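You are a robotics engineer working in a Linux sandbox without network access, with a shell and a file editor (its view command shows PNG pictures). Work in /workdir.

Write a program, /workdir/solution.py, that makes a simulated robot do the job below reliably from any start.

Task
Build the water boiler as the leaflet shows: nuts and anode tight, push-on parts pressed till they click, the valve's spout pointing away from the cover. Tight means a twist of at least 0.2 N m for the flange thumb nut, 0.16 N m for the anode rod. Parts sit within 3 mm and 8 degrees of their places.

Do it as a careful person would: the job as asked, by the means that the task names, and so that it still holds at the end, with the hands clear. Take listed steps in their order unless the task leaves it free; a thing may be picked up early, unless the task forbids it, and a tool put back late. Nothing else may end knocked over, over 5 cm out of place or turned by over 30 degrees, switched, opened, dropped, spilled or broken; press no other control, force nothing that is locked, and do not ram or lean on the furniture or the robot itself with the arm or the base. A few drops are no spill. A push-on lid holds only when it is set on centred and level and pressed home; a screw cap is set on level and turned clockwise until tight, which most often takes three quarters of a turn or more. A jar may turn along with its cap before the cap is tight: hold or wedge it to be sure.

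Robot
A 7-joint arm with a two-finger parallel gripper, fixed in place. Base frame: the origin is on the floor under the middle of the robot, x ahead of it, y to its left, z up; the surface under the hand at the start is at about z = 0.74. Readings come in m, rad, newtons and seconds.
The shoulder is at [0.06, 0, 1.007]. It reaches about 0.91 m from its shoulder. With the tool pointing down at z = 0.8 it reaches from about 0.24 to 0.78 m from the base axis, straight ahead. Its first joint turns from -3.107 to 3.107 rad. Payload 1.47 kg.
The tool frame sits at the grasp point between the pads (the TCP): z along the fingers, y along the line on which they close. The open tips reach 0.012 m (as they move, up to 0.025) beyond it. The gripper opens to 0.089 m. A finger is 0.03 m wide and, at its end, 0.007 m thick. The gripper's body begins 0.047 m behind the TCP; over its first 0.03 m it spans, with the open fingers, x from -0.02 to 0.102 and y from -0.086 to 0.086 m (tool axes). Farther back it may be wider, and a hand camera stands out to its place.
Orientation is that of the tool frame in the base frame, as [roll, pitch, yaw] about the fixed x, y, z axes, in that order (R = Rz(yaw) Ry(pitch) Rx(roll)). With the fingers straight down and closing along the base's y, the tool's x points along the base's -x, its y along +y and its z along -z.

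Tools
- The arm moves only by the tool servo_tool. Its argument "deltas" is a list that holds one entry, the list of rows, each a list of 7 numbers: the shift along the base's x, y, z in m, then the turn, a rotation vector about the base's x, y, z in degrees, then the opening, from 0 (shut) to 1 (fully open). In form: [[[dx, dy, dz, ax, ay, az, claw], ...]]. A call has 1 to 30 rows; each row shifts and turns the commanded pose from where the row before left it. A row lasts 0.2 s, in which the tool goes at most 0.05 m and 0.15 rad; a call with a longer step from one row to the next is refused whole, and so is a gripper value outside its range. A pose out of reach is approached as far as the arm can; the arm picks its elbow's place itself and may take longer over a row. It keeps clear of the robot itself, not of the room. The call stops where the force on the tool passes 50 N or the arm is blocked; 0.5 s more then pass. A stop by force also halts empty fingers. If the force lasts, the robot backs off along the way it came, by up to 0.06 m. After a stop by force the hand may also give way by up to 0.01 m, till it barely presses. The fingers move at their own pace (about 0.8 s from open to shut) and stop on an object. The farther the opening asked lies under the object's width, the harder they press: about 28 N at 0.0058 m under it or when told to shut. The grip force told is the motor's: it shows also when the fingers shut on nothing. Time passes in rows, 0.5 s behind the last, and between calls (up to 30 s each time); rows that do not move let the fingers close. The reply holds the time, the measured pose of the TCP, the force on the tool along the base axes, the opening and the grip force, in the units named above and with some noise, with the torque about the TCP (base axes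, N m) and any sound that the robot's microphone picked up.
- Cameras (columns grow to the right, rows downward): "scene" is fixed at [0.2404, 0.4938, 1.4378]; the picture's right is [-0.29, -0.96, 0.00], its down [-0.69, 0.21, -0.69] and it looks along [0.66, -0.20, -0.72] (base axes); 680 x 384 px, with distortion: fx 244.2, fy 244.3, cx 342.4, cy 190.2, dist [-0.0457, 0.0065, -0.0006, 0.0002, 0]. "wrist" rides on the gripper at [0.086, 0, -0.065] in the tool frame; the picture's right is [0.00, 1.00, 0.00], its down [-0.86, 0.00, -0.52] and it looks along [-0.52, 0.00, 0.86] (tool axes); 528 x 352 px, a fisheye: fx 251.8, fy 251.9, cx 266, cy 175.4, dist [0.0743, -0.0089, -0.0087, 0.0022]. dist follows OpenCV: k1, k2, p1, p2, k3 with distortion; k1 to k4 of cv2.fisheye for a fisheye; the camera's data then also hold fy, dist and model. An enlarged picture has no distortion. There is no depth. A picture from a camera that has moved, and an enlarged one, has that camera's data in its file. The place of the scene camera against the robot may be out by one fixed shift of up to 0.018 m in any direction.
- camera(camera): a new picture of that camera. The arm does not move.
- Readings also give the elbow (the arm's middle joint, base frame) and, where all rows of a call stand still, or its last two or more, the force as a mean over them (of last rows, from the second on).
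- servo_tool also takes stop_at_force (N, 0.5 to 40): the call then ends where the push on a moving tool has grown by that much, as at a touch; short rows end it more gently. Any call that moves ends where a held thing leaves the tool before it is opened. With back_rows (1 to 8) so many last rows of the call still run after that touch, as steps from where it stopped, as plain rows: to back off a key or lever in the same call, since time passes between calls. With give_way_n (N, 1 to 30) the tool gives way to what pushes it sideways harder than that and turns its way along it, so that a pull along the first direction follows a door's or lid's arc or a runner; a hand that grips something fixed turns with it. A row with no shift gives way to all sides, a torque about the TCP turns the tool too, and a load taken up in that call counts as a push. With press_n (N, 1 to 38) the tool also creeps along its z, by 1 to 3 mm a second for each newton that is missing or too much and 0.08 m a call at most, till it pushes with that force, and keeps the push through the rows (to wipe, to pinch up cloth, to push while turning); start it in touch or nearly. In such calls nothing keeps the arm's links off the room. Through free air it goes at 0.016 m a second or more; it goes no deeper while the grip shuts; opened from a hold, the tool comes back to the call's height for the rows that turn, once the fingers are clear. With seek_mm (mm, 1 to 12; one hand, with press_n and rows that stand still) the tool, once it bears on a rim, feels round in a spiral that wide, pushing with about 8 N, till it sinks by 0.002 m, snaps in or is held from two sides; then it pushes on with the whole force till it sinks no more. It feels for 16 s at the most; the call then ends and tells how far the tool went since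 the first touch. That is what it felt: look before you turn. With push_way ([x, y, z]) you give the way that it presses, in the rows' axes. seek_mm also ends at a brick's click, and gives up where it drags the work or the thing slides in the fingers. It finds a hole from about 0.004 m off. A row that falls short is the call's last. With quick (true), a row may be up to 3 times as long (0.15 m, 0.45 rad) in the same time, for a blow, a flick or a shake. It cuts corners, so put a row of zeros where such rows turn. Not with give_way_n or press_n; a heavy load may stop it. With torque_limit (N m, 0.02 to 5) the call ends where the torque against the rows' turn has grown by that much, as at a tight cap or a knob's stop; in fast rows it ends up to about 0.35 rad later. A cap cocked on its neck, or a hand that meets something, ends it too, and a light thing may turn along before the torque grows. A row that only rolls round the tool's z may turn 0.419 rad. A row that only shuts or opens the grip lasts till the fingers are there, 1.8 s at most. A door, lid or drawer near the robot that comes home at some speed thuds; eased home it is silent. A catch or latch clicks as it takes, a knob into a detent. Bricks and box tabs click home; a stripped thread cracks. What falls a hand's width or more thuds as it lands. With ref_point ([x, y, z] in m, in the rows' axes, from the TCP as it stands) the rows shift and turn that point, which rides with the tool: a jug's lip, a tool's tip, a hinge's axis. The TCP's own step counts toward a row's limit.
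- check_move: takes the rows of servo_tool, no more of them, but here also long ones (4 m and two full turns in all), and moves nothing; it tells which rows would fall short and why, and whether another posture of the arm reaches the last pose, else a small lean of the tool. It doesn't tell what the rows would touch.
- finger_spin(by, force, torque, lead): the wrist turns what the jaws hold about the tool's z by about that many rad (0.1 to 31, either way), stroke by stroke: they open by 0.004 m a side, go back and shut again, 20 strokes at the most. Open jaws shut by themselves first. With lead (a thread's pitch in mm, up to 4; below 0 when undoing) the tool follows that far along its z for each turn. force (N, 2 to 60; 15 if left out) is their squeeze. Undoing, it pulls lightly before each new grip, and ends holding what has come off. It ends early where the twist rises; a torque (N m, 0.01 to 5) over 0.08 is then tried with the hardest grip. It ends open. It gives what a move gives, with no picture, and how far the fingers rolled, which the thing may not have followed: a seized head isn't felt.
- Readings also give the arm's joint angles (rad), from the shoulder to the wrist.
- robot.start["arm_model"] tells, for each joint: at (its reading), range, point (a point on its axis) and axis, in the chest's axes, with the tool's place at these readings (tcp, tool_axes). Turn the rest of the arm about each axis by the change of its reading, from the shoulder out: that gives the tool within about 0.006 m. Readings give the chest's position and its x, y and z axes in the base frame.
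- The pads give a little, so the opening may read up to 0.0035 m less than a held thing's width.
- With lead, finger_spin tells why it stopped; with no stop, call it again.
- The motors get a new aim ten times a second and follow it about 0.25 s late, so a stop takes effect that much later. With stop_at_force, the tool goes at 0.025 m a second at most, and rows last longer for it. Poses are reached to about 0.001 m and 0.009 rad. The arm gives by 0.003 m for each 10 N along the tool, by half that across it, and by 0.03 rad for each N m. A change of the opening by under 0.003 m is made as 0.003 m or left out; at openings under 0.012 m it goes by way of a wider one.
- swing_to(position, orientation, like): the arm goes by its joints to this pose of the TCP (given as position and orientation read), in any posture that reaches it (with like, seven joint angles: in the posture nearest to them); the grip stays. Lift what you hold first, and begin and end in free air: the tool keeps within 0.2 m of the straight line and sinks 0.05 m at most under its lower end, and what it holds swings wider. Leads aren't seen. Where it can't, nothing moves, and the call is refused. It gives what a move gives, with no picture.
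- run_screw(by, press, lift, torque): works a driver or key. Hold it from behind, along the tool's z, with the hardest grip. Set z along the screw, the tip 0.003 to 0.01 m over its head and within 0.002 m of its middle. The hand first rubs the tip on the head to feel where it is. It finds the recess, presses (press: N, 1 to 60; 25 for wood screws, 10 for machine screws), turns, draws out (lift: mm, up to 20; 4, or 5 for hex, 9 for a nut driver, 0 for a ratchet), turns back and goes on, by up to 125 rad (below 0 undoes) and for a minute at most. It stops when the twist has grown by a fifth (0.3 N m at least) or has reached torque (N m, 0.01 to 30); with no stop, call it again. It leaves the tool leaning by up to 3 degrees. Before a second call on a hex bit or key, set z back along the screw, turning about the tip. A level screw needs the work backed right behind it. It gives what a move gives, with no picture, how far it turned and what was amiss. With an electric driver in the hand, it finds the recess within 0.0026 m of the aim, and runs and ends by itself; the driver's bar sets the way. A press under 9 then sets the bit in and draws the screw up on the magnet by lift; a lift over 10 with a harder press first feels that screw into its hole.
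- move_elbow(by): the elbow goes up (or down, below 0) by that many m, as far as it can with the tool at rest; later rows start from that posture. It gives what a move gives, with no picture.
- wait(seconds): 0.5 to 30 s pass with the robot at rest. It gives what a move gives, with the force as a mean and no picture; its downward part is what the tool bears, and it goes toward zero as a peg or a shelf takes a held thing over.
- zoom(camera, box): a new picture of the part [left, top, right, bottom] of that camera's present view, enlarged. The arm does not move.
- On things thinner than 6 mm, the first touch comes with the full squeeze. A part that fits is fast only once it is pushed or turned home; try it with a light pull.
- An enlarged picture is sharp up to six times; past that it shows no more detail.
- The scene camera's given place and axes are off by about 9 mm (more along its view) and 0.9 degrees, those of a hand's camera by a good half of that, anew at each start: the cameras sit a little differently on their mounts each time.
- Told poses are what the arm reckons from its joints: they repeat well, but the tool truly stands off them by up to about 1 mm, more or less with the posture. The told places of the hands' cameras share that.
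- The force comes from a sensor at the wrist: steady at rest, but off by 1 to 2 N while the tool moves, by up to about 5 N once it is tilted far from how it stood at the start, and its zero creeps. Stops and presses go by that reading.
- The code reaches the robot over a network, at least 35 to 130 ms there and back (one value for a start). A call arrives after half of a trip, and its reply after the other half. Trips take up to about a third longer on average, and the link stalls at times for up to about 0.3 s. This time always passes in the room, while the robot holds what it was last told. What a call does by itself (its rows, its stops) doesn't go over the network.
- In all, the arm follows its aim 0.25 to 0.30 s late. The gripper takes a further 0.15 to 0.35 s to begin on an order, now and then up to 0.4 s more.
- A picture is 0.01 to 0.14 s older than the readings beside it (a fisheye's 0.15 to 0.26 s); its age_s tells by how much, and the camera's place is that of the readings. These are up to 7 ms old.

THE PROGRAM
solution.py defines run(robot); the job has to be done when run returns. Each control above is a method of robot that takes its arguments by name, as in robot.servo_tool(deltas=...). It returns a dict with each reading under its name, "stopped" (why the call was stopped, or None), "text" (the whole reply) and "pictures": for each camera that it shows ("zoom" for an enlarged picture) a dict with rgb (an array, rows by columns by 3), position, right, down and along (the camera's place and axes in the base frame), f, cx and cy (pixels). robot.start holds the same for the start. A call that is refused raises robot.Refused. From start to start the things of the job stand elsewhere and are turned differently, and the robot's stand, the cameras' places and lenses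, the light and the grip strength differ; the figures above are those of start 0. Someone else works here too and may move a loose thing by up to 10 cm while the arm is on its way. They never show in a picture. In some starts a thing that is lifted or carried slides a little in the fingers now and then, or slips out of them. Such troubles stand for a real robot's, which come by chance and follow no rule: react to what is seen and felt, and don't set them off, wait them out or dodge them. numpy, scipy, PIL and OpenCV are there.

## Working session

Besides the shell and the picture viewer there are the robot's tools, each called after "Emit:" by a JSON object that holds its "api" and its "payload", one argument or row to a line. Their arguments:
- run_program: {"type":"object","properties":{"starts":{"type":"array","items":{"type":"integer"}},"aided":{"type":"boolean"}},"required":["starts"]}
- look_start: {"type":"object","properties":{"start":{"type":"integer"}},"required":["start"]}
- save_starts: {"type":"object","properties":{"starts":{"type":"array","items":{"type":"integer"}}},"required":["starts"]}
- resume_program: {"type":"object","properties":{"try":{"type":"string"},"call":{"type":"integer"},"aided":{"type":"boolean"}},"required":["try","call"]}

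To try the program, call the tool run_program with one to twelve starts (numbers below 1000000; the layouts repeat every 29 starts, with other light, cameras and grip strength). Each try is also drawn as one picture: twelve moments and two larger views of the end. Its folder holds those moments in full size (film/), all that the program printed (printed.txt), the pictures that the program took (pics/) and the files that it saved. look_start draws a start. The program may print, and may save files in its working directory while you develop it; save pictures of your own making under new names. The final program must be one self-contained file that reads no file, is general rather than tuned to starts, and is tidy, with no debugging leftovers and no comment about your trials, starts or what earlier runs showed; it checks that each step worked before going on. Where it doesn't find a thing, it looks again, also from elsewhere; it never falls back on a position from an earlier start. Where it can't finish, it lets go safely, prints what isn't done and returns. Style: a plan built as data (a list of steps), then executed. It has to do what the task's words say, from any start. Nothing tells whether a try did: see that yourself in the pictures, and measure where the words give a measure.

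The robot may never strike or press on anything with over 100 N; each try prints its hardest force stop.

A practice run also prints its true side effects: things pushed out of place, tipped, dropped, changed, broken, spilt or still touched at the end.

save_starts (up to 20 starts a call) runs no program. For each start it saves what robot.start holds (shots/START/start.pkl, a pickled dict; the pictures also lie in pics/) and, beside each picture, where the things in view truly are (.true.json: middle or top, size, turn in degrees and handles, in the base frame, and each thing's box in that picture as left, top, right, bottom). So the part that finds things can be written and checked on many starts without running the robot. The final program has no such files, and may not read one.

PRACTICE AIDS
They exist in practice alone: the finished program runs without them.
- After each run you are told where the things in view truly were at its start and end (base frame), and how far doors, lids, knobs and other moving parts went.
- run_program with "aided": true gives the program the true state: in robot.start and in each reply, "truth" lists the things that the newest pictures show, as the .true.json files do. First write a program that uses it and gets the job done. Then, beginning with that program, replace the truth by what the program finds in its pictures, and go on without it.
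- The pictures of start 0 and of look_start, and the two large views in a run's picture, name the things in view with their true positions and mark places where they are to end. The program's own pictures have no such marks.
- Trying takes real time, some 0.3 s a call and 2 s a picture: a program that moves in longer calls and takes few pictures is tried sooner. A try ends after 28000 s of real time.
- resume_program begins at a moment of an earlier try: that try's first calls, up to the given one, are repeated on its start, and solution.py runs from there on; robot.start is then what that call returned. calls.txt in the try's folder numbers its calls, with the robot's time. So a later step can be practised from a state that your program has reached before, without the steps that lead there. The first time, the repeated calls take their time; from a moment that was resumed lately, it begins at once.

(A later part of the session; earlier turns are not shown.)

```bash
cd /workdir && cat mk.sh tr.sh lg.sh dl.sh ed.py; echo ------; cat ex/devrun.py; echo ------; cat ex/hook.py; echo ------; cat ex/r2.py; echo ------; cat ex/drop.py; echo -----; cat ex/t_plan.py; echo ----; cat dev.py
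```

```text
#!/bin/bash
cd /workdir; cat src/*.py ex/devrun.py "$@" > solution.py && python3 -m py_compile solution.py
#!/bin/bash
for d in $(ls -d runs/$1_start* | sort -V); do echo "${d#*start}: $(grep -E '^(Not done|The boiler is)' $d/log.txt | cut -c1-50)"; grep -E "^TROUBLE|CRASH|REFUSED|thud|crack|passed 50|over 50|blocked|left the tool" $d/log.txt | sed -e "s/ t [0-9.]* p \[[^]]*\]//" -e "s/ tq \[[^]]*\]//" -e "s/'g', //g" -e "s/'//g" -e "s/build, persist, //; s/persist, //; s/<lambda>, //; s/; the commanded.*//; s/servo_tool//" | cut -c1-170 | awk '{k=$0; sub(/\[[0-9]+\]/,"",k); if(k==p){c++} else {if(c)print "     x" c+1; c=0; print "  " $0}; p=k} END{if(c)print "     x" c+1}' | head -${2:-12}; done
#!/bin/bash
# lg.sh RUN START [from-regex] [to-regex]
sed -e "s/ t [0-9.]* p \[[^]]*\]//" -e "s/ tq \[[^]]*\]//" -e "s/: the force on the tool changed by as much.*/ touch/" -e "s/; the commanded pos.*//" -e "s/np.float64//g" -e "s/, 'push_way': \[0, 0, -1\]//" -e "s/servo_tool/sv/" -e "s/  */ /g" -e "s/the tool went since the first touch/went/" runs/$1_start$2/log.txt | sed -n "/${3:-.}/,/${4:-XXXX}/p" | cut -c1-230
#!/bin/bash
# dl.sh RUN START : drop-experiment digest
grep -E "^===|STUDY|LETGO|HELD|FLIP|GAVE|^TROUBLE|CRASH|Error|suspect|^ take|passed|blocked" runs/$1_start$2/log.txt | grep -v "is not in the fingers" | sed -e "s/ \['.*//" -e "s/ yaw [-0-9.]*//" -e "s/ views / v/" -e "s/ at row.*//" -e "s/ cpu.*//" -e "s/\(take\[[0-9]*\]\).* tilt \([0-9]* lean.*cost [0-9.]*\).*/\1 \2/" -e "s/ at \[[^]]*\]//" -e "s/\. / /g; s/\.\]/]/" -e "s/STUDY\(\[[0-9]*\]\) [a-z ]* v/S\1 v/" -e "s/trust //; s/truth //" -e "s/  */ /g" | tr '\n' ';' | sed 's/===/\n=/g'; echo
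def sub(p,*pairs):
    s=open(p).read()
    for a,b in pairs:
        assert s.count(a)==1,(p,a,s.count(a)); s=s.replace(a,b)
    open(p,'w').write(s)
def swap(p,start,end,new):
    s=open(p).read(); i=s.index(start); j=s.index(end,i+1) if end else len(s); open(p,'w').write(s[:i]+new+s[j:])
------


# ======== dev helpers
import pickle, time, os
_log=open('log.txt','w',buffering=1); _print=print
def print(*a,**k): _print(*a,**k,file=_log)
class Spy:
    "wraps the robot, counts calls, logs"
    def __init__(s, robot, n=0, start=None):
        s.r=robot; s.n=n; s.start=start or robot.start; s.Refused=robot.Refused; s.truth=robot.start.get('truth',[]); s.verbose=False
    def __getattr__(s,name):
        def f(**k):
            try: r=getattr(s.r,name)(**k)
            except s.Refused as e:
                print(f'  [{s.n}] {name} REFUSED {e}'); raise
            s.n+=1
            if 'truth' in r: s.truth=r['truth']
            known=('time','position','orientation','force','wrist_torque','gripper_width','finger_force','joint angles','elbow','joints allow','chest','mean force')
            extra=[l for l in r['text'].split('\n') if not l.startswith(known)]
            if name not in('zoom','camera','check_move') and (s.verbose or extra or r['stopped']):
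                print(f'  [{s.n}] {name}',{a:b for a,b in k.items() if a not in('deltas','like','position','orientation')},'t',r['time'],'p',r['position'],'f',r['force'],'tq',r['wrist_torque'],'w',r['gripper_width'],r['finger_force'],'|',' / '.join(extra),'' if not r['stopped'] or any(r['stopped'] in l for l in extra) else r['stopped'])
            return r
        return f
np.set_printoptions(precision=4,suppress=True,linewidth=200)
------

# ======== dev hooks
import traceback, sys
REC=[]; TRACE=[]; G={}
def _wrap(cls,name,pre=None,post=None):
    f=getattr(cls,name)
    def g(self,*a,**k):
        if pre: pre(self,*a,**k)
        r=f(self,*a,**k)
        if post: post(self,r,*a,**k)
        return r
    setattr(cls,name,g)
def _n(): return G['R'].n
def _kind(shape): return next((k for k,s in SHAPES.items() if s is shape),'tank' if shape.reach>.15 else 'gasket')
def _lean(a): return round(np.arctan2(a[2,0],-a[2,2])/DEG)
_wrap(Arm,'enlarge',post=lambda s,p,b:setattr(p,'n',_n()))
_fit=fit_shape
def fit_shape(pictures,shape,pose,play,axes=None,others=(),pivot=None):
    out,share=_fit(pictures,shape,pose,play,axes,others,pivot)
    who=[f.name for f in traceback.extract_stack()[-4:-1]]
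    if not {'search','offers','refresh','fit_mount','calibrate','find_pose','appraise'}&set(who):
        p=pictures[0]; w=who[-1] if who[-1]!='measure' else who[-2]
        if w=='fit_held' and play[0]!=2: return out,share
        o=Outline(p,shape,out,1,others,count=1500)
        REC.append(dict(n=p.n,who=w,kind=_kind(shape),pose=pose,out=out,share=share,play=play,width=p.width,tool=p.tool,px=np.float32(o.pixels),border=o.border))
        c=shape.middle if pivot is None else pivot
        print(f'   fit[{p.n}] {w} {_kind(shape)} d',((apply(out,c)-apply(pose,c))/MM).round(1),(turn_between(pose,out)/DEG).round(1),round(share,2))
    return out,share
_fh=fit_held
def fit_held(p,shape,e,others,area):
    out=_fh(p,shape,e,others,area); REC[-1].update(final=out,things=_things(G['B'].scene),built=list(G.get('built',[])))
    if REC[-1]['share']<.7: print('   -> held d',((apply(out,shape.middle)-apply(e,shape.middle))/MM).round(1),(turn_between(e,out)/DEG).round(1))
    return out
def _truth(kind,near):
    l=[t for t in G['R'].truth if TRUE.get(t['name'])==kind]
    if l:
        t=min(l,key=lambda t:norm(np.array(t['centre'])-near)); return f"truth d{((np.array(t['centre'])-near)/MM).round()} tilt {t['tilt']} yaw {t['yaw']} z {[round(z/MM-740) for z in t['foot_top_z']]}"
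    return ''
TRUE={'boiler tank':'tank','flange gasket':'gasket','heating element':'element','insulating bush':'bush','flange thumb nut':'nut','anode cap':'anode cap','terminal cover':'cover','thermostat knob':'knob','red pipe collar':'red collar','blue pipe collar':'blue collar','pipe end cap':'pipe cap','rod thermostat':'thermostat','anode rod':'anode','safety valve':'valve','pilot lens':'lamp'}
def _take(s,t,g):
    a=t.pose@inverse(g.grip); b=g.target@inverse(g.grip)
    print(f' take[{_n()}] {t.kind} at',t.middle.round(3),'tilt',round(tilt(t.pose)/DEG),'lean',_lean(a),_lean(b),'roll',round(a[2,1],2),'cost',round(g.cost,1),'w',round(g.width/MM,1),round(g.opening/MM,1),'grip',(g.grip[:3,3]/MM).round(1),_truth(t.kind,t.middle))
_wrap(Handler,'take',_take,lambda s,r,t,g:print('   held w',s.arm.width,s.arm.reply['finger_force'],'f',s.arm.force,'q',s.arm.joints.round(2)))
_wrap(Handler,'release',lambda s:print(f'   release[{_n()}] foot',((inverse(s.scene.tank.pose)@s.arm.pose@s.grip)[:3,3]/MM).round(1),'tilt',round(tilt(s.arm.pose@s.grip)/DEG,1),'f',s.arm.force,_truth(s.held.kind,apply(s.arm.pose@s.grip,s.held.shape.middle))))
def _note(s,reply):
    B=G.get('B'); TRACE.append((_n(),reply['time'],s.pose,s.joints,s.force,s.width,reply['finger_force']))
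    if B and B.held and (reply['stopped'] or 'heard' in reply['text']): print('      foot',((inverse(B.scene.tank.pose)@s.pose@B.grip)[:3,3]/MM).round(1))
_wrap(Arm,'note',post=lambda s,r,reply:_note(s,reply))
def _dump():
    B=G['B']; pickle.dump(dict(stud=STUD,corners=G.get('corners'),shoulder=B.scene.shoulder,model={k:G['R'].start[k] for k in('arm_model','chest position')},rec=REC,trace=TRACE,mount=B.arm.mount,told=B.arm.told_mount,tint=B.arm.tint,things=[(t.kind,t.pose,t.trust) for t in B.scene.things]),open('rec.pkl','wb'))

_wrap(Builder,'looks_home',post=lambda s,r,step,t:print(f'   LOOKS HOME {step.part} {r}'))
_wrap(Builder,'height_on_place',post=lambda s,r,step,t:np.isfinite(r) and print('   ON PLACE',round(r,1),t.trust))
_wrap(Builder,'spout_error',post=lambda s,r,step,t:print(f'   SPOUT[{_n()}] {r/DEG:.1f}'))
STUD=[]; PICS=[]
def _things(sc): return [(t.kind,t.pose,t.trust) for t in sc.things]
def _fresh_truth(kind):
    if 'truth' not in G['R'].start: return []
    G['R'].camera(camera='wrist'); return [t for t in G['R'].truth if TRUE.get(t['name'])==kind]
_wrap(Scene,'set_table',lambda s,c:G.update(corners=c))
_wrap(Pilot,'view_closely',post=lambda s,p,*a:p and PICS.append((p.n,p.width)))
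def _study0(s,t,*seeds): PICS.clear(); STUD.append(dict(what='study',kind=t.kind,index=s.scene.things.index(t),seeds=[t.pose,*seeds],things=_things(s.scene),built=list(G.get('built',[]))))
def _study1(s,r,t,*seeds):
    tr=_fresh_truth(t.kind); STUD[-1].update(pics=list(PICS),pose=t.pose,trust=t.trust,truth=tr)
    print(f'  STUDY[{_n()}] {t.kind} views {len(PICS)} trust {t.trust:.2f} at',t.middle.round(3),'tilt',round(tilt(t.pose)/DEG),_truth(t.kind,t.middle))
_wrap(Pilot,'study',_study0,_study1)
def _suspect(s,r,P,t):
    STUD.append(dict(what='suspect',kind=t.kind,index=s.things.index(t),things=_things(s),pics=[(p.n,p.width) for p in P],built=list(G.get('built',[])))); print(f'  suspect[{_n()}] {t.kind}',t.middle.round(3) if t.trust else None)
_wrap(Scene,'suspect',post=_suspect)
_wrap(Shape,'joined',lambda s,o,p:G.setdefault('built',[]).append((_kind(o),p)))
def _recover(s):
    e=sys.exc_info()[1]
    if e and not isinstance(e,Trouble): print('CRASH',traceback.format_exc())
_wrap(Handler,'recover',_recover)
_wrap(Arm,'nudge',post=lambda s,r,w:print('      nudge',(w/MM).round(1),'->',s.push.round(1),'z',round(s.pose[2,3]/MM,1)))
def _step(s,step): print(f'=== {step.part} [{_n()}] t',s.arm.reply['time'],'cpu',round(time.process_time()-G['t0'])); _dump()
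_wrap(Builder,'build',_step)
_wrap(Builder,'survey',post=lambda s,r,*a:print('survey',' '.join(f'{t.kind}:{t.trust:.2f}' for t in s.scene.things)))
_wrap(Builder,'__init__',post=lambda s,r,robot:G.update(B=s))
_wrap(Trouble,'__init__',lambda s,m:print(f'TROUBLE[{_n()}]',m,[f.name for f in traceback.extract_stack()[-7:-2]]))
_run=run
def run(robot):
    cv2.setNumThreads(1); G['R']=Spy(robot); G['t0']=time.process_time()
    try: _run(G['R'])
    except Exception: print('CRASH',traceback.format_exc()); _print(traceback.format_exc()[-300:])
    _dump()
------
PLAN[:]=PLAN[-4:]
------

# ======== practice: let parts go on the way, then recover
import zlib
_call=Arm.call
def _dropcall(s,control,**a):
    rng=G['rng']
    if G.get('drop') and control=='servo_tool' and G['B'].held and sum(np.hypot(r[0],r[1]) for r in a['deltas'][0])>0.03:
        rows=a['deltas'][0]; k=int(rng.integers(1,max(2,min(len(rows),G['drop'])))); G['drop']=0
        wide=min(1,(G['B'].span+0.012)/FULL_OPENING); s.opening=wide*FULL_OPENING
        a['deltas']=[rows[:k]+[[*r[:6],wide] for r in (rows[k:]+[[0]*7]*4)[:4]]]
        print(f'  LETGO[{_n()}] at row {k} of {len(rows)}')
    _call(s,control,**a)
Arm.call=_dropcall
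def _carry(B,step,thing,drop):
    target=B.fetch(step,thing); G['drop']=drop
    try:
        B.travel(shift(z=(step.entry+HOVER-step.loose)*MM)@target@inverse(B.grip))
    except Trouble:
        if B.held or G['drop'] or not drop: G['drop']=0; raise
        return B.recover()
    G['drop']=0; B.look_at_held(); _fresh_truth(thing.kind); p=B.arm.pose@B.grip
    print(f'  HELD {thing.kind} tilt {tilt(p)/DEG:.0f}',_truth(thing.kind,apply(p,thing.shape.middle))); B.put_aside()
def _flip(B,thing):
    for _ in range(4):
        if not B.locate(thing): raise Trouble('lost while flipping')
        if tilt(thing.pose)>140*DEG: print('  FLIPPED'); return
        thing.pose=end_over_end(thing.shape,thing.pose)
        if not B.restage(thing): thing.pose=end_over_end(thing.shape,thing.pose); print('  NO FLIP'); return
def _run(robot):
    global ATTEMPTS
    ATTEMPTS=2
    rng=G['rng']=np.random.default_rng(zlib.crc32(robot.start['pictures']['wrist']['rgb'][:3].tobytes()))
    B=Builder(robot); B.uncover=lambda t:(_ for _ in ()).throw(Trouble('not found'))
    B.persist('survey',lambda c:B.survey(c*7*DEG))
    steps={s.part:s for s in PLAN}
    flip=str(rng.choice(['nut','anode cap','knob','pipe cap']))
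    pool=['gasket','bush','nut','anode','thermostat','anode cap','cover','lamp','knob','red collar','pipe cap','valve']; w=np.array([1,1.5,2.5,1.5,1,1,2,1.5,1,.7,1,1])
    kinds=[flip]+[str(k) for k in rng.choice(pool,COUNT,False,w/w.sum())]+['element']
    for i,kind in enumerate(kinds):
        step=steps[kind]; thing=max(B.scene.of_kind(kind),key=lambda t:t.trust); _step(B,step)
        if i==0: B.persist('flip',lambda c:_flip(B,thing))
        for drop in (0,) if i==0 else (12,30,0):
            if not B.persist(kind,lambda c:_carry(B,step,thing,drop)): print('GAVE UP',kind); break
    _print('done',B.arm.reply['time'])
COUNT=3
-----
exec(open('dev.py').read())
def lean(a): return round(np.arctan2(a[2,0],-a[2,2])/DEG)
def dry(B,th):
    def take(t,g):
        print('   take',t.kind,'tilt',round(tilt(t.pose)/DEG),'lean',lean(t.pose@inverse(g.grip)),lean(g.target@inverse(g.grip)),'cost %.1f w %.1f'%(g.cost,g.width/MM),(g.grip[:3,3]/MM).round(1),'-> tilt',round(tilt(g.target)/DEG),'z',round(apply(g.target,t.shape.skin)[:,2].min()/MM-740),'%.0fs'%(time.time()-t0)); B.held=t
    def down(t): B.held.pose=shift(z=TABLE_Z-apply(t,B.held.shape.skin)[:,2].min())@t; B.held=None
    B.take,B.set_down,B.locate=take,down,lambda t,*a:True; t0=time.time()
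    try: B.fetch(next(s for s in PLAN if s.part==th.kind),th)
    except Trouble as e: print('   ',e,'%.0fs'%(time.time()-t0))
if __name__=='__main__':
  for a in sys.argv[1:]:
    run,s,n,*f=a.split(':'); D=studies(run,s); r,sc,th,P=state(D,int(n),'study'); th.pose,th.trust=r['pose'],r['trust']
    if f: th.pose=end_over_end(th.shape,th.pose)
    print(a,th.kind); dry(builder(D,sc),th)
----
import os
os.environ['OPENBLAS_NUM_THREADS']='1'; os.environ['OMP_NUM_THREADS']='1'
import sys,glob,json,pickle,os,time
_src=''.join(open(f).read() for f in sorted(glob.glob('/workdir/src/*.py')))
open('/workdir/_all.py','w').write(_src)
sys.path.insert(0,'/workdir')
from _all import *
from mont import mont,pic
np.set_printoptions(precision=4,suppress=True,linewidth=170)
def raw(f):
    d=json.load(open(f.replace('.png','.json'))); d['rgb']=cv2.imread(f)[...,::-1].copy(); return d
def zooms(run): return sorted(glob.glob(f'/workdir/runs/{run}*/pics/*_zoom.png'),key=lambda f:int(os.path.basename(f).split('_')[0]))
TOLD=None
def told_of(run):
    d=json.load(open(glob.glob(f'/workdir/runs/{run}*/pics/000_wrist.json')[0])); return d
NOM=pose_of((.0871,.0001,-.0648),Rotation.from_matrix(np.array([[0,1,0],[-.856,0,-.517],[-.517,0,.856]]).T).as_matrix())
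def load(f,mount=NOM,w=.0887): return Picture(raw(f),NOM,mount,w)
def draw(p,items,scale=1,others=()):
    im=cv2.resize(p.rgb[...,::-1].astype('u1'),None,fx=scale,fy=scale,interpolation=cv2.INTER_CUBIC)
    for sh,po in items:
        o=Outline(p,sh,po,1,others,count=3000)
        for u,b in zip(o.pixels,o.border): cv2.circle(im,tuple(int(v) for v in ((u+.5)*scale-.5)*16),8,(0,255,0) if b else (255,0,255),-1,cv2.LINE_AA,4)
    return im
def fit_dims(make,dims,fixed,obs,poses,posefree,mount,fitmount,spreads=(5,4,3,2,1.5,1.2,1,1),sig=1.5,told=NOM):
    """obs: list of (picture, pose index); posefree: 6 plays in mm/deg (base axes)"""
    names=[k for k in dims if k not in fixed]; dims=dict(dims); d0=dict(dims); poses=list(poses); nd=len(names); n=nd+6*len(poses)+6
    play=np.r_[[sig]*nd,np.tile(np.array(posefree)*np.repeat([MM,DEG],3),len(poses)),np.repeat([10*MM,1*DEG],3)*fitmount]
    for spread in spreads:
        sh=make(**dims); alt=[make(**{**dims,k:dims[k]+1e-4}) for k in names]; H=np.eye(n); g=np.zeros(n); g[:nd]=[(d0[k]-dims[k])/sig for k in names]; ss=[]
        for p,i in obs:
            p.remount(mount); o=Outline(p,sh,poses[i],int(2*spread+2),count=1500)
            if len(o.points)<5: continue
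            gap=max(3*p.pixel_size(apply(poses[i],sh.middle)),sh.reach/60); E=sh.edges(poses[i],p.eye,gap); J=np.zeros((len(o.points),n))
            for j,a in enumerate(alt):
                E2=a.edges(poses[i],p.eye,gap)
                if E2.shape==E.shape: J[:,j]=((E2[o.index,:3]-E[o.index,:3])*o.slope).sum(1)/1e-4
            J[:,nd+6*i:nd+6*i+6]=o.motion(pose_of(poses[i][:3,3])); J[:,-6:]=-o.motion(p.camera); J*=play
            off,st=o.nearest(spread); w=o.weight*st/(1+(off/spread)**2)**2; H+=J.T@(J*w[:,None]); g+=J.T@(off*w); ss.append(np.sqrt((w*off**2).sum()/w.sum()))
        s=np.linalg.solve(H,g)*play
        for j,k in enumerate(names): dims[k]+=s[j]
        for i in range(len(poses)): poses[i]=moved(poses[i],pose_of(poses[i][:3,3]),s[nd+6*i:nd+6*i+6])
        mount=mount@shift(*s[-6:-3])@turn(*s[-3:])
    for p,i in obs: p.remount(mount)
    print({k:round(float(v),2) for k,v in dims.items()},'rms',np.round(ss,2))
    return dims,poses,mount
def survey_data(s):
    D=pickle.load(open(f'/workdir/data/{s}.pkl','rb'))
    for k in('tiles','cal'):
        for d in D[k]: d['rgb']=cv2.imdecode(d['rgb'],1)
    return D

def lying(foot,axis,x=None):
    z=unit(axis); x=unit(np.cross(UP,z)) if x is None else unit(x-z*(z@x)); return pose_of(foot,np.c_[x,np.cross(z,x),z])
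NAMES={'boiler tank':'tank','flange gasket':'gasket','heating element':'element','insulating bush':'bush','flange thumb nut':'nut','anode cap':'anode cap','terminal cover':'cover','thermostat knob':'knob','red pipe collar':'red collar','blue pipe collar':'blue collar','pipe end cap':'pipe cap','rod thermostat':'thermostat','anode rod':'anode','safety valve':'valve'}
def colour_samples(P,things,out,n=60):
    rng=np.random.default_rng(0)
    for p in P:
        vis=[(k,po) for k,po in things if p.holds(p.project(apply(po,SHAPES[k].skin))).any()]
        for k,po in vis:
            u=p.project(apply(po,SHAPES[k].skin)); lo,hi=np.clip(u.min(0)-14,3,524),np.clip(u.max(0)+14,3,524); px=rng.uniform(lo,hi,(400,2)); labs=[]
            for d in((0,0),(1.7,0),(-1.7,0),(0,1.7),(0,-1.7)):
                rays=p.rays(px+d); far=np.full(len(px),9.); lab=np.full(len(px),'table',object)
                for k2,p2 in vis+[('hand',p.tool)]:
                    sh=SHAPES.get(k2) or hand_at(p.width).shape; t,wi=sh.cast(p2,p.eye,rays); m=t<far; far[m]=t[m]; lab[m]=np.array([k2+'/'+x.colour for x in sh.solids],object)[wi[m]]
                labs.append(lab)
            ok=np.all([l==labs[0] for l in labs],0); v=sample(p.tones,px[None])[0]
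            for l in set(labs[0][ok]):
                if l.startswith(k+'/') or (l=='table' and k not in('element','stand','leaflet','anode')): out.setdefault(l,[]).append(v[ok&(labs[0]==l)][:n])
def fit_tone(v):
    w=np.ones(len(v))
    for _ in range(15):
        m=np.average(v,0,w); d=v-m; C=(d*w[:,None]).T@d/len(v); m2=(d@np.linalg.inv(C)*d).sum(1); w=(6+3)/(6+m2)
    L=np.linalg.cholesky(C+np.diag([.1,.015,.012])**2)
    return tuple(round(float(x),2) for x in np.r_[m,L[np.tril_indices(3)]])
def tiles(s):
    M,T=pickle.load(open('/workdir/data/cal.pkl','rb'))[s]; D=survey_data(s); P=[Picture(d,D['told'],M,.0887) for d in D['tiles']]; t=table_tint(P)
    for p in P: p.tint=t
    return D,P,T
def rgbmosaic(P,z=.74,cell=.002):
    X,Y=np.meshgrid(np.arange(1.2,-.3,-cell),np.arange(1.1,-.8,-cell),indexing='ij'); G=np.stack([X,Y,0*X+z],-1); im=np.zeros((*X.shape,3),'u1'); best=np.full(X.shape,1e9)
    for p in P:
        u=p.project(G); d=norm(u-[264,240]); m=p.holds(u)&(d<best); im[m]=sample(p.rgb,u)[m][:,::-1]; best[m]=d[m]
    return im,lambda q:np.int32(np.stack([(1.1-q[...,1])/cell,(1.2-q[...,0])/cell],-1))
ALL=[0,7,10,21,1,4,8,13,18,19,22,23,24,25,27,28]

def recs(run,s):
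    d=f'/workdir/runs/{run}_start{s}'; D=pickle.load(open(d+'/rec.pkl','rb'))
    def picture(r): return Picture(raw(pic(d,r['n'])),D['told'],D['mount'],r['width'],D['tint'])
    return D,picture

def studies(run,s):
    d=f'/workdir/keep/{run}_start{s}'; D=pickle.load(open(d+'/rec.pkl','rb')); D['dir']=d
    D['stud']=[r for r in D['stud'] if r.get('pics')]
    for r in D['stud']: r['n']=r['pics'][-1][0]
    return D
def state(D,n,what=None):
    r=min((r for r in D['stud'] if what in(None,r['what'])),key=lambda r:abs(r['n']-n)) if not isinstance(n,dict) else n
    sc=Scene(D['shoulder']); sc.set_table(D['corners']); sc.things=[Thing(k,SHAPES[k],p,t) for k,p,t in r['things']]; sc.tank=sc.things[0]
    for k,p in r['built']: sc.tank.shape=sc.tank.shape.joined(SHAPES[k],p)
    return r,sc,sc.things[r['index']],[Picture(raw(pic(D['dir'],m)),D['told'],D['mount'],w,D['tint']) for m,w in r['pics']]
def builder(D,sc):
    B=Builder.__new__(Builder); B.arm=Arm.__new__(Arm); B.arm.kinematics=Kinematics(D['model']); B.arm.mount=D['mount']; B.scene=sc; B.held=None; return B
```

```bash
cd /workdir && time python3 ex/t_plan.py 020:5:1218 020:2:469 020:2:313
```

```text
020:5:1218 nut
    no way was found to take the nut 28s
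020:2:469 element
    no way was found to take the element 12s
020:2:313 anode cap
    no way was found to take the anode cap 2s
real	0m43.924s
user	0m42.502s
sys	0m0.267s
```

```bash
cd /workdir && grep -nE "^\s+\[(7[0-4][0-9])\]|TROUBLE\[7[0-4]|STUDY\[(6[5-9]|7[0-4])" keep/020_start3/log.txt | cut -c1-420 | head -30; python3 - <<'E'
exec(open('dev.py').read())
D=pickle.load(open('keep/020_start3/rec.pkl','rb'))
for n,t,p,q,f,w,ff in D['trace']:
    if 690<n<735: print(n,p[:3,3].round(3),p[:3,2].round(2),q.round(2))
print(D['model'],D['shoulder'])
E
```

```text
108:  STUDY[672] anode views 5 trust 0.82 at [0.456 0.358 0.752] tilt 84 
121:  [712] servo_tool {} t 1107.5 p [0.3933, -0.0132, 0.8963] f [-0.4, 0.2, 0.1] tq [-0.01, -0.07, -0.01] w 0.03 0.1 | heard: thud 
123:TROUBLE[712] the bush is not in the fingers ['<lambda>', '_carry', 'travel', 'glide', 'check_hold']
125:  [725] servo_tool {} t 1127.7 p [0.3261, -0.0394, 0.8786] f [-0.1, 0.0, -0.2] tq [0.02, -0.04, 0.0] w 0.0888 0.1 | out of reach, approached as far as the arm can: row 1 (row 1: the arm would meet the robot's body; short by 0.005 m and 0.07 rad) 
126:  [726] servo_tool {} t 1128.5 p [0.3276, -0.0363, 0.8798] f [0.0, 0.0, -0.2] tq [0.01, -0.02, 0.0] w 0.0888 0.1 | out of reach, approached as far as the arm can: row 1 (row 1: the arm would meet the robot's body; short by 0.003 m and 0.035 rad) 
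127:  [727] servo_tool {} t 1129.3 p [0.328, -0.0341, 0.8796] f [0.1, 0.2, -0.2] tq [-0.01, -0.01, 0.01] w 0.0888 0.1 | out of reach, approached as far as the arm can: row 1 (row 1: the arm would meet the robot's body; short by 0.009 m and 0.122 rad) 
128:TROUBLE[727] the arm did not get where it was going (None) ['<genexpr>', 'g', 'view_closely', 'travel', 'glide']
130:  [728] servo_tool {'stop_at_force': 15} t 1130.2 p [0.3283, -0.0345, 0.882] f [-0.2, 0.1, -0.1] tq [0.0, -0.05, 0.0] w 0.0888 0.0 | out of reach, approached as far as the arm can: row 1 (row 1: the arm would meet the robot's body; short by 0.006 m and 0.0 rad) 
131:  [729] servo_tool {} t 1131.0 p [0.3282, -0.0344, 0.8817] f [-0.1, 0.0, -0.1] tq [0.02, -0.03, 0.0] w 0.0888 0.1 | out of reach, approached as far as the arm can: row 1 (row 1: the arm would meet the robot's body; short by 0.016 m and 0.0 rad) 
132:  [730] servo_tool {} t 1131.9 p [0.3282, -0.0344, 0.8818] f [0.1, 0.0, -0.1] tq [0.02, 0.0, 0.0] w 0.0888 0.1 | out of reach, approached as far as the arm can: row 1 (row 1: the arm would meet the robot's body; short by 0.016 m and 0.0 rad) 
133:  [731] servo_tool {} t 1132.7 p [0.3282, -0.0344, 0.8818] f [0.0, 0.2, -0.3] tq [-0.02, -0.02, -0.01] w 0.0888 0.1 | out of reach, approached as far as the arm can: row 1 (row 1: the arm would meet the robot's body; short by 0.016 m and 0.0 rad) 
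134:TROUBLE[731] the arm did not get where it was going (None) ['<genexpr>', '<genexpr>', 'view_from_above', 'travel', 'glide']
136:  [732] servo_tool {'stop_at_force': 15} t 1133.5 p [0.3282, -0.0344, 0.8818] f [-0.2, 0.0, 0.1] tq [0.01, -0.04, -0.01] w 0.0888 0.1 | out of reach, approached as far as the arm can: row 1 (row 1: the arm would meet the robot's body; short by 0.008 m and 0.0 rad) 
139:  [733] servo_tool {} t 1134.5 p [0.3282, -0.0344, 0.8818] f [0.0, 0.2, 0.0] tq [-0.02, -0.01, -0.01] w 0.0888 0.1 | out of reach, approached as far as the arm can: row 1 (row 1: the arm would meet the robot's body; short by 0.015 m and 0.0 rad) 
140:  [734] servo_tool {} t 1135.3 p [0.3282, -0.0344, 0.8818] f [0.1, 0.2, 0.1] tq [-0.02, -0.01, 0.0] w 0.0888 0.0 | out of reach, approached as far as the arm can: row 1 (row 1: the arm would meet the robot's body; short by 0.015 m and 0.0 rad) 
141:  [735] servo_tool {} t 1136.2 p [0.3282, -0.0344, 0.8818] f [0.1, 0.1, 0.0] tq [0.0, -0.01, 0.0] w 0.0888 0.1 | out of reach, approached as far as the arm can: row 1 (row 1: the arm would meet the robot's body; short by 0.015 m and 0.0 rad) 
142:TROUBLE[735] the arm did not get where it was going (None) ['<genexpr>', '<genexpr>', 'view_from_above', 'travel', 'glide']
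144:  [736] servo_tool {'stop_at_force': 15} t 1137.0 p [0.3282, -0.0344, 0.8818] f [0.0, 0.1, -0.2] tq [0.0, -0.01, 0.0] w 0.0888 0.1 | out of reach, approached as far as the arm can: row 1 (row 1: the arm would meet the robot's body; short by 0.008 m and 0.0 rad) 
145:  [737] servo_tool {} t 1137.9 p [0.3282, -0.0344, 0.8818] f [0.0, 0.1, 0.2] tq [0.01, -0.02, 0.0] w 0.0888 0.0 | out of reach, approached as far as the arm can: row 1 (row 1: the arm would meet the robot's body; short by 0.015 m and 0.0 rad) 
146:  [738] servo_tool {} t 1138.7 p [0.3282, -0.0344, 0.8818] f [0.1, 0.1, -0.2] tq [0.01, 0.0, 0.0] w 0.0888 0.0 | out of reach, approached as far as the arm can: row 1 (row 1: the arm would meet the robot's body; short by 0.015 m and 0.0 rad) 
147:  [739] servo_tool {} t 1139.6 p [0.3282, -0.0344, 0.8818] f [0.0, 0.2, -0.1] tq [-0.02, -0.02, 0.0] w 0.0888 0.0 | out of reach, approached as far as the arm can: row 1 (row 1: the arm would meet the robot's body; short by 0.015 m and 0.0 rad) 
148:TROUBLE[739] the arm did not get where it was going (None) ['<genexpr>', '<genexpr>', 'view_from_above', 'travel', 'glide']
150:  [740] servo_tool {'stop_at_force': 15} t 1140.4 p [0.3282, -0.0344, 0.8818] f [0.1, 0.2, 0.0] tq [-0.02, 0.01, -0.01] w 0.0888 0.0 | out of reach, approached as far as the arm can: row 1 (row 1: the arm would meet the robot's body; short by 0.008 m and 0.0 rad) 
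692 [0.505 0.338 0.783] [-0.64  0.23 -0.74] [-0.01  1.13  0.78  1.19 -0.12  1.5  -1.92]
693 [0.505 0.338 0.775] [-0.64  0.23 -0.73] [-0.    1.15  0.77  1.18 -0.12  1.49 -1.92]
694 [0.505 0.338 0.773] [-0.64  0.23 -0.73] [-0.    1.15  0.77  1.18 -0.12  1.49 -1.93]
695 [0.504 0.338 0.816] [-0.64  0.23 -0.73] [-0.02  1.09  0.79  1.18 -0.1   1.54 -1.9 ]
696 [0.504 0.338 0.829] [-0.64  0.23 -0.73] [-0.02  1.06  0.8   1.18 -0.09  1.56 -1.89]
697 [0.387 0.075 1.017] [ 0.05  0.31 -0.95] [-0.51 -0.61  0.41  2.42  0.57  1.34 -1.72]
698 [0.387 0.074 1.017] [ 0.04  0.31 -0.95] [-0.51 -0.61  0.41  2.42  0.57  1.34 -1.73]
699 [0.388 0.074 1.017] [ 0.05  0.31 -0.95] [ 0.08 -0.56 -0.05  2.45  0.31  1.2  -1.48]
700 [0.388 0.074 1.017] [ 0.05  0.31 -0.95] [ 0.08 -0.55 -0.05  2.44  0.31  1.21 -1.48]
702 [0.404 0.132 0.879] [-0. -0. -1.] [ 0.09 -0.22  0.27  2.54  0.08  0.82 -0.92]
703 [0.403 0.131 0.827] [-0. -0. -1.] [ 0.08 -0.09  0.28  2.6   0.04  0.64 -0.89]
704 [0.404 0.131 0.827] [-0.  0. -1.] [ 0.08 -0.09  0.28  2.6   0.04  0.64 -0.89]
706 [0.404 0.132 0.812] [-0.  0. -1.] [ 0.08 -0.04  0.29  2.6   0.02  0.58 -0.87]
707 [0.404 0.132 0.767] [-0.  0. -1.] [ 0.08  0.1   0.27  2.62 -0.06  0.43 -0.81]
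708 [0.405 0.132 0.767] [-0.  0. -1.] [ 0.08  0.1   0.27  2.62 -0.07  0.43 -0.81]
709 [0.405 0.132 0.767] [-0.  0. -1.] [ 0.08  0.1   0.27  2.62 -0.07  0.43 -0.81]
710 [0.404 0.132 0.777] [-0.  0. -1.] [ 0.08  0.07  0.28  2.62 -0.04  0.46 -0.83]
711 [0.404 0.133 0.841] [-0.  0. -1.] [ 0.09 -0.13  0.28  2.58  0.06  0.69 -0.9 ]
712 [ 0.393 -0.013  0.896] [-0.   -0.01 -1.  ] [-0.22 -0.38  0.19  2.62  0.07  0.89 -0.28]
713 [ 0.394 -0.013  0.936] [-0.   -0.01 -1.  ] [-0.25 -0.44  0.21  2.55  0.09  1.03 -0.3 ]
714 [ 0.394 -0.013  0.95 ] [ 0.   -0.01 -1.  ] [-0.25 -0.46  0.2   2.52  0.08  1.07 -0.3 ]
715 [ 0.355 -0.06   1.017] [ 0.16  0.27 -0.95] [-0.09 -0.71 -0.27  2.53  0.15  1.23 -1.36]
716 [ 0.356 -0.06   1.017] [ 0.16  0.27 -0.95] [-0.09 -0.7  -0.26  2.53  0.15  1.23 -1.36]
717 [ 0.356 -0.06   1.017] [ 0.17  0.27 -0.95] [-0.39 -0.68 -0.04  2.52  0.31  1.26 -1.52]
718 [ 0.356 -0.06   1.017] [ 0.17  0.27 -0.95] [-0.38 -0.68 -0.04  2.52  0.31  1.26 -1.52]
720 [ 0.323 -0.043  0.862] [ 0. -0. -1.] [-1.02 -0.86  0.91  2.83  0.74  1.07  1.58]
721 [ 0.323 -0.043  0.851] [-0. -0. -1.] [-1.04 -0.84  0.95  2.84  0.78  1.03  1.56]
722 [ 0.323 -0.043  0.851] [-0. -0. -1.] [-1.04 -0.84  0.95  2.84  0.78  1.03  1.56]
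724 [ 0.322 -0.043  0.877] [-0. -0. -1.] [-0.95 -0.84  0.8   2.82  0.65  1.08  1.64]
725 [ 0.326 -0.039  0.879] [ 0.    0.01 -1.  ] [-0.93 -0.83  0.79  2.81  0.65  1.08  1.59]
726 [ 0.328 -0.036  0.88 ] [ 0.02  0.   -1.  ] [-0.94 -0.85  0.81  2.81  0.67  1.09  1.53]
727 [ 0.328 -0.034  0.88 ] [ 0.01  0.   -1.  ] [-0.93 -0.85  0.81  2.81  0.67  1.09  1.52]
728 [ 0.328 -0.034  0.882] [ 0.02  0.   -1.  ] [-0.93 -0.85  0.8   2.81  0.66  1.09  1.53]
729 [ 0.328 -0.034  0.882] [ 0.01  0.   -1.  ] [-0.93 -0.85  0.8   2.81  0.66  1.09  1.53]
730 [ 0.328 -0.034  0.882] [ 0.02  0.   -1.  ] [-0.93 -0.85  0.8   2.81  0.66  1.09  1.53]
731 [ 0.328 -0.034  0.882] [ 0.02  0.   -1.  ] [-0.93 -0.85  0.8   2.81  0.66  1.09  1.53]
732 [ 0.328 -0.034  0.882] [ 0.02  0.   -1.  ] [-0.93 -0.85  0.8   2.81  0.66  1.09  1.53]
733 [ 0.328 -0.034  0.882] [ 0.02  0.   -1.  ] [-0.93 -0.85  0.8   2.81  0.66  1.09  1.53]
734 [ 0.328 -0.034  0.882] [ 0.02  0.   -1.  ] [-0.93 -0.85  0.8   2.81  0.66  1.09  1.53]
{'arm_model': {'at': [-0.67544, -0.22113, 0.01868, 1.9614, 0.00436, 1.40063, 2.48413], 'range': [[-3.05433, 3.05433], [-2.02458, 2.05949], [-3.05433, 3.05433], [-0.05236, 3.15905], [-3.05433, 3.05433], [-1.65806, 3.10669], [-3.05433, 3.05433]], 'point': [[0.06, 0.0, 0.0], [0.06, 0.0, 0.0], [0.0099, 0.0402, 0.2859], [0.0504, 0.0089, 0.2974], [0.3281, -0.2053, 0.3159], [0.3281, -0.2053, 0.3159], [0.3883, -0.2518, 0.219]], 'axis': [[0.0, 0.0, 1.0], [0.6253, 0.7804, 0.0], [-0.1711, 0.1371, 0.9757], [0.611, 0.7916, -0.0041], [0.7799, -0.6028, -0.1688], [0.6116, 0.7912, 0.0002], [0.0005, -0.0001, -1.0]], 'slides': [False, False, False, False, False, False, False], 'tcp': [0.3884, -0.2518, 0.0692], 'tool_axes': [[-1.0, 0.0006, -0.0005], [0.0006, 1.0, -0.0001], [0.0005, -0.0001, -1.0]]}, 'chest position':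 [0.0, 0.0001, 1.007]} [0.06   0.0001 1.007 ]
```

```bash
cd /workdir && cat > ex/e4.py <<'E'

def run(robot):
    R=Spy(robot); arm=Arm(R); K=arm.kinematics
    def show(tag): _print(tag,arm.pose[:3,3].round(4),(turn_between(arm.aim,arm.pose)/DEG).round(1),arm.joints.round(2),'el',arm.reply['elbow'],'t',arm.reply['time'],(arm.stopped or '')[:90])
    for x,y,z in [(0.323,-0.043,0.95),(0.3,0.1,0.95),(0.6,0.2,0.98)]:
        a=shift(x+.04,y,1.02)@hand_down(-1.6); arm.swing(a,K.solve(a)); show('swing')
        ok=arm.move(*[shift(x,y,z)@hand_down(w) for w in (-1,0,1,1.7)]); show('moved')
        _print('   want',K.solve(arm.pose,0))
        for by in (0.2,0.2):
            try: arm.call('move_elbow',by=by); show('elbow'); _print([l for l in arm.reply['text'].split('\n') if not l.startswith(('time','pos','ori','force','wrist','grip','fing','joint','elbow:','chest'))])
            except Trouble as e: _print(e)
        arm.rows([STILL]); show('still')
E
./mk.sh ex/e4.py
```

```text
(no output)
```

Emit:
{"api": "run_program", "payload": {
  "starts": [3],
  "aided": true
}}

```text
start 3: the program ran to its end; ended at 39 s after 15 calls; force stops 0; side effects: none; picture: runs/021_start3/film.png
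truly, at the start (base frame, m): boiler tank middle [0.495, -0.085, 0.812], turned -91.0 degrees; flange gasket middle [0.348, -0.249, 0.746], turned -104.0 degrees; heating element middle [0.347, -0.503, 0.794], turned -88.0 degrees; insulating bush middle [0.316, -0.091, 0.746], turned 56.0 degrees; insulating bush middle [0.403, 0.132, 0.746], turned -174.0 degrees; insulating bush middle [0.562, 0.316, 0.746], turned 99.0 degrees; insulating bush middle [0.579, 0.222, 0.746], turned 46.0 degrees; red pipe collar middle [0.356, 0.004, 0.745], turned -27.0 degrees; blue pipe collar middle [0.435, 0.469, 0.745], turned 48.0 degrees; flange thumb nut middle [0.663, -0.192, 0.747], turned -57.0 degrees; flange thumb nut middle [0.366, -0.145, 0.747], turned -92.0 degrees; flange thumb nut middle [0.506, -0.535, 0.747], turned -154.0 degrees; flange thumb nut middle [0.453, -0.575, 0.747], turned 33.0 degrees; rod thermostat middle [0.381, -0.35, 0.759], turned -180.0 degrees; terminal cover middle [0.682, 0.069, 0.779], turned -92.0 degrees; thermostat knob middle [0.529, 0.137, 0.749], turned 11.0 degrees
truly, at the end (base frame, m): boiler tank middle [0.495, -0.085, 0.812], turned -91.0 degrees; flange gasket middle [0.348, -0.249, 0.746], turned -104.0 degrees; heating element middle [0.347, -0.503, 0.794], turned -88.0 degrees; insulating bush middle [0.316, -0.091, 0.746], turned 56.0 degrees; insulating bush middle [0.403, 0.132, 0.746], turned -174.0 degrees; insulating bush middle [0.562, 0.316, 0.746], turned 99.0 degrees; insulating bush middle [0.579, 0.222, 0.746], turned 46.0 degrees; red pipe collar middle [0.356, 0.004, 0.745], turned -27.0 degrees; blue pipe collar middle [0.435, 0.469, 0.745], turned 48.0 degrees; flange thumb nut middle [0.663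, -0.192, 0.747], turned -57.0 degrees; flange thumb nut middle [0.366, -0.145, 0.747], turned -92.0 degrees; flange thumb nut middle [0.506, -0.535, 0.747], turned -154.0 degrees; flange thumb nut middle [0.453, -0.575, 0.747], turned 33.0 degrees; rod thermostat middle [0.381, -0.35, 0.759], turned -180.0 degrees; terminal cover middle [0.682, 0.069, 0.779], turned -92.0 degrees; thermostat knob middle [0.529, 0.137, 0.749], turned 11.0 degrees
swing [ 0.3629 -0.0426  1.0203] [-0.2  0.2 -0.1] [-0.16 -0.59  0.02  2.42  0.01  1.32  1.45] el [-0.0578, 0.02, 1.279] t 2.0 
moved [ 0.323  -0.0432  0.9499] [ 0.  -0.1 -0.1] [ 0.61 -0.92 -0.64  2.67 -0.51  1.31 -1.37] el [-0.0918, -0.144, 1.219] t 8.0 
   want [-0.1633 -0.7255 -0.0001  2.7034  0.0004  1.1619 -1.8616]
elbow [ 0.3231 -0.0432  0.9499] [ 0.  -0.1 -0.2] [ 0.18 -0.76 -0.3   2.7  -0.22  1.19 -1.65] el [-0.099, -0.0439, 1.254] t 9.3 
['out of reach, approached as far as the arm can: row 1']
elbow [ 0.3231 -0.0432  0.95  ] [ 0.  -0.1 -0.2] [ 0.01 -0.73 -0.15  2.7  -0.11  1.17 -1.75] el [-0.0968, -0.0101, 1.2589] t 10.4 
['out of reach, approached as far as the arm can: row 1']
still [ 0.3231 -0.0432  0.9501] [ 0.  -0.1 -0.2] [ 0.01 -0.73 -0.16  2.7  -0.11  1.17 -1.75] el [-0.0968, -0.0101, 1.2589] t 11.2 
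swing [0.3401 0.0998 1.02  ] [-0.3 -0.1  0.2] [ 0.34 -0.63  0.    2.44 -0.    1.32  1.94] el [-0.062, -0.044, 1.275] t 16.2 
moved [0.2997 0.1003 0.9501] [ 0.2 -0.  -0. ] [ 1.15 -0.94 -0.62  2.69 -0.5   1.32 -0.82] el [0.0019, -0.2051, 1.2151] t 22.2 
   want [ 0.3937 -0.756  -0.0005  2.7193  0.0036  1.1764 -1.3082]
elbow [0.2996 0.1003 0.9498] [ 0.1  0.1 -0.1] [ 0.72 -0.78 -0.28  2.71 -0.21  1.2  -1.1 ] el [-0.0592, -0.1229, 1.25] t 23.5 
['out of reach, approached as far as the arm can: row 1']
elbow [0.2997 0.1002 0.9498] [ 0.1 -0.  -0.1] [ 0.55 -0.76 -0.14  2.72 -0.1   1.18 -1.21] el [-0.0761, -0.0921, 1.2549] t 24.6 
['out of reach, approached as far as the arm can: row 1']
still [0.2997 0.1003 0.9501] [ 0.1 -0.  -0.1] [ 0.56 -0.76 -0.14  2.72 -0.1   1.18 -1.21] el [-0.076, -0.093, 1.2549] t 25.5 
swing [0.6403 0.1995 1.0199] [-0.1 -0.  -0.2] [ 0.33  0.51  0.    1.2  -0.    1.43  1.94] el [0.2379, 0.0611, 1.2381] t 29.8 
moved [0.6    0.2002 0.9799] [ 0.  -0.2 -0.1] [ 0.    0.38  0.43  1.55 -0.16  1.25 -1.24] el [0.213, 0.0229, 1.2621] t 36.1 
   want [ 0.3554  0.3501 -0.0001  1.5509 -0.0008  1.2368 -1.3425]
elbow [0.6    0.2001 0.9798] [ 0.  -0.2 -0.2] [ 0.    0.38  0.43  1.55 -0.16  1.25 -1.24] el [0.213, 0.0229, 1.2621] t 37.0 
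['out of reach, approached as far as the arm can: row 1']
elbow [0.6    0.2001 0.9798] [ 0.  -0.2 -0.2] [ 0.    0.38  0.43  1.55 -0.16  1.25 -1.24] el [0.213, 0.0229, 1.2621] t 38.0 
['out of reach, approached as far as the arm can: row 1']
still [0.6    0.2001 0.9798] [ 0.  -0.2 -0.2] [ 0.    0.38  0.43  1.55 -0.16  1.25 -1.24] el [0.213, 0.0229, 1.2621] t 38.8
```

```bash
cd /workdir
python3 - <<'E'
from ed import *
sub('src/40_arm.py',('''    def fingers(self, opening):''','''    def raise_elbow(self):
        """Near the robot the elbow sinks aside as the hand turns, till it would meet the body."""
        for _ in range(3):
            if self.joints[1] < -0.2 and abs(self.joints[2]) > 0.3:
                self.call("move_elbow", by=0.2)

    def fingers(self, opening):'''))
sub('src/75_pilot.py',('''                self.glide(*leg, step=0.03 if self.held else 0.045, rest=0)
''','''                self.glide(*leg, step=0.03 if self.held else 0.045, rest=0)
            if len(leg) > 1:
                arm.raise_elbow()
'''),('''        for _ in range(3):
            done = arm.move(*poses, **options)''','''        for _ in range(4):
            done = arm.move(*poses, **options)'''),('''                break
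            poses = poses[np.argmin''','''                break
            arm.raise_elbow()
            poses = poses[np.argmin'''))
E
cat > ex/t_why.py <<'E'
exec(open('dev.py').read())
from collections import Counter
def why(B,th,targets,slant=(-50,60)):
    rel=B.scene.relief(th); P=GraspPlanner(B.arm,rel,th,targets,slant); c=Counter()
    for c0,att,w,b in P.attitudes():
        l=round(np.arctan2(att[2,0],-att[2,2])/DEG); c[l,'att']+=1
        for gc,g in P.grips(att,w,b):
            tool=th.pose@inverse(g)
            k='crowd' if not np.isfinite(rel.crowding(tool,w+.008)) else 'spare' if not P.spares_part(g,w,w+.008) else 'strain' if not np.isfinite(P.strain(tool,APPROACH)) else 'target' if not np.isfinite(P.best_target(g,w)[0]) else 'OK'
            c[l,k]+=1
    print(sorted(c.items()))
def setup(a):
    run,s,n=a.split(':'); D=studies(run,s); r,sc,th,P=state(D,int(n),'study'); th.pose,th.trust=r['pose'],r['trust']; B=builder(D,sc)
    print(th.kind,th.middle,tilt(th.pose)/DEG,B.polar(th.middle),[(t.kind,round(t.shape.distance(t.pose,th.skin).min()/MM)) for t in sc.things if t is not th and t.pose is not None and t.shape.distance(t.pose,th.skin).min()<.12])
    return B,th,P
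if __name__=='__main__':
    ims=[]
    for a in sys.argv[1:]:
        B,th,P=setup(a); why(B,th,[th.pose],(-60,60)); ims+=[draw(p,[(th.shape,th.pose)]) for p in P[:2]]
    cv2.imwrite('v/a.png',cv2.resize(np.hstack([cv2.resize(i,(528,528)) for i in ims]),None,fx=.55,fy=.55))
E
python3 ex/t_why.py 020:5:1218 020:2:469 020:2:313
```

```text
nut [ 0.3727 -0.0206  0.7481] 179.99988540334746 (np.float64(0.3134256968722571), np.float64(-0.06588236262894974)) [('tank', 7), ('gasket', 98)]
[((-60, 'att'), 36), ((-60, 'crowd'), 20), ((-50, 'att'), 36), ((-50, 'crowd'), 18), ((-40, 'att'), 36), ((-40, 'crowd'), 24), ((-30, 'att'), 36), ((-30, 'crowd'), 30), ((-20, 'att'), 36), ((-20, 'crowd'), 33), ((-15, 'OK'), 1), ((-15, 'att'), 36), ((-15, 'crowd'), 40), ((-15, 'strain'), 1), ((-10, 'OK'), 3), ((-10, 'att'), 36), ((-10, 'crowd'), 49), ((-10, 'strain'), 5), ((-5, 'OK'), 3), ((-5, 'att'), 36), ((-5, 'crowd'), 61), ((-5, 'strain'), 4), ((0, 'att'), 36), ((0, 'crowd'), 84), ((5, 'att'), 36), ((5, 'crowd'), 68), ((10, 'att'), 36), ((10, 'crowd'), 57), ((15, 'OK'), 1), ((15, 'att'), 36), ((15, 'crowd'), 41), ((20, 'att'), 36), ((20, 'crowd'), 33), ((30, 'att'), 36), ((30, 'crowd'), 30), ((40, 'att'), 36), ((40, 'crowd'), 24), ((50, 'att'), 36), ((50, 'crowd'), 18), ((60, 'att'), 36), ((60, 'crowd'), 20)]
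element [0.6117 0.1486 0.7762] 58.919732805510186 (np.float64(0.571162832681197), np.float64(0.2628562684866736)) [('tank', 67), ('rack', 0), ('stand', 99), ('anode', -5), ('nut', 82), ('nut', 60), ('nut', 107)]
[((-60, 'att'), 28), ((-60, 'crowd'), 497), ((-60, 'spare'), 11), ((-50, 'att'), 28), ((-50, 'crowd'), 474), ((-50, 'spare'), 6), ((-40, 'att'), 28), ((-40, 'crowd'), 309), ((-40, 'spare'), 113), ((-30, 'att'), 28), ((-30, 'crowd'), 249), ((-30, 'spare'), 120), ((-20, 'att'), 28), ((-20, 'crowd'), 201), ((-20, 'spare'), 141), ((-15, 'att'), 28), ((-15, 'crowd'), 192), ((-15, 'spare'), 149), ((-10, 'att'), 28), ((-10, 'crowd'), 174), ((-10, 'spare'), 174), ((-5, 'att'), 28), ((-5, 'crowd'), 97), ((-5, 'spare'), 256), ((0, 'att'), 28), ((0, 'crowd'), 49), ((0, 'spare'), 303), ((5, 'att'), 28), ((5, 'crowd'), 36), ((5, 'spare'), 317), ((10, 'att'), 28), ((10, 'crowd'), 47), ((10, 'spare'), 301), ((15, 'att'), 28), ((15, 'crowd'), 81), ((15, 'spare'), 260), ((20, 'att'), 28), ((20, 'crowd'), 128), ((20, 'spare'), 214), ((30, 'att'), 28), ((30, 'crowd'), 247), ((30, 'spare'), 122), ((40, 'att'), 28), ((40, 'crowd'), 309), ((40, 'spare'), 113), ((50, 'att'), 28), ((50, 'crowd'), 391), ((50, 'spare'), 89), ((60, 'att'), 28), ((60, 'crowd'), 409), ((60, 'spare'), 99)]
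anode cap [0.4643 0.6647 0.7531] 0.00011459665254114654 (np.float64(0.7777253248691882), np.float64(1.0243543308752383)) [('leaflet', 14), ('cover', 96), ('bush', 100)]
[((-60, 'att'), 36), ((-60, 'crowd'), 34), ((-50, 'att'), 36), ((-50, 'crowd'), 27), ((-40, 'att'), 36), ((-40, 'crowd'), 21), ((-30, 'att'), 36), ((-30, 'crowd'), 15), ((-30, 'strain'), 1), ((-20, 'att'), 36), ((-20, 'crowd'), 15), ((-15, 'att'), 36), ((-15, 'crowd'), 12), ((-10, 'att'), 36), ((-10, 'crowd'), 12), ((-5, 'att'), 36), ((-5, 'crowd'), 12), ((0, 'att'), 36), ((0, 'crowd'), 12), ((5, 'att'), 36), ((5, 'crowd'), 12), ((10, 'att'), 36), ((10, 'crowd'), 12), ((15, 'att'), 36), ((15, 'crowd'), 12), ((20, 'att'), 36), ((20, 'crowd'), 15), ((30, 'att'), 36), ((30, 'crowd'), 16), ((40, 'att'), 36), ((40, 'crowd'), 21), ((50, 'att'), 36), ((50, 'crowd'), 27), ((60, 'att'), 36), ((60, 'crowd'), 34)]
```

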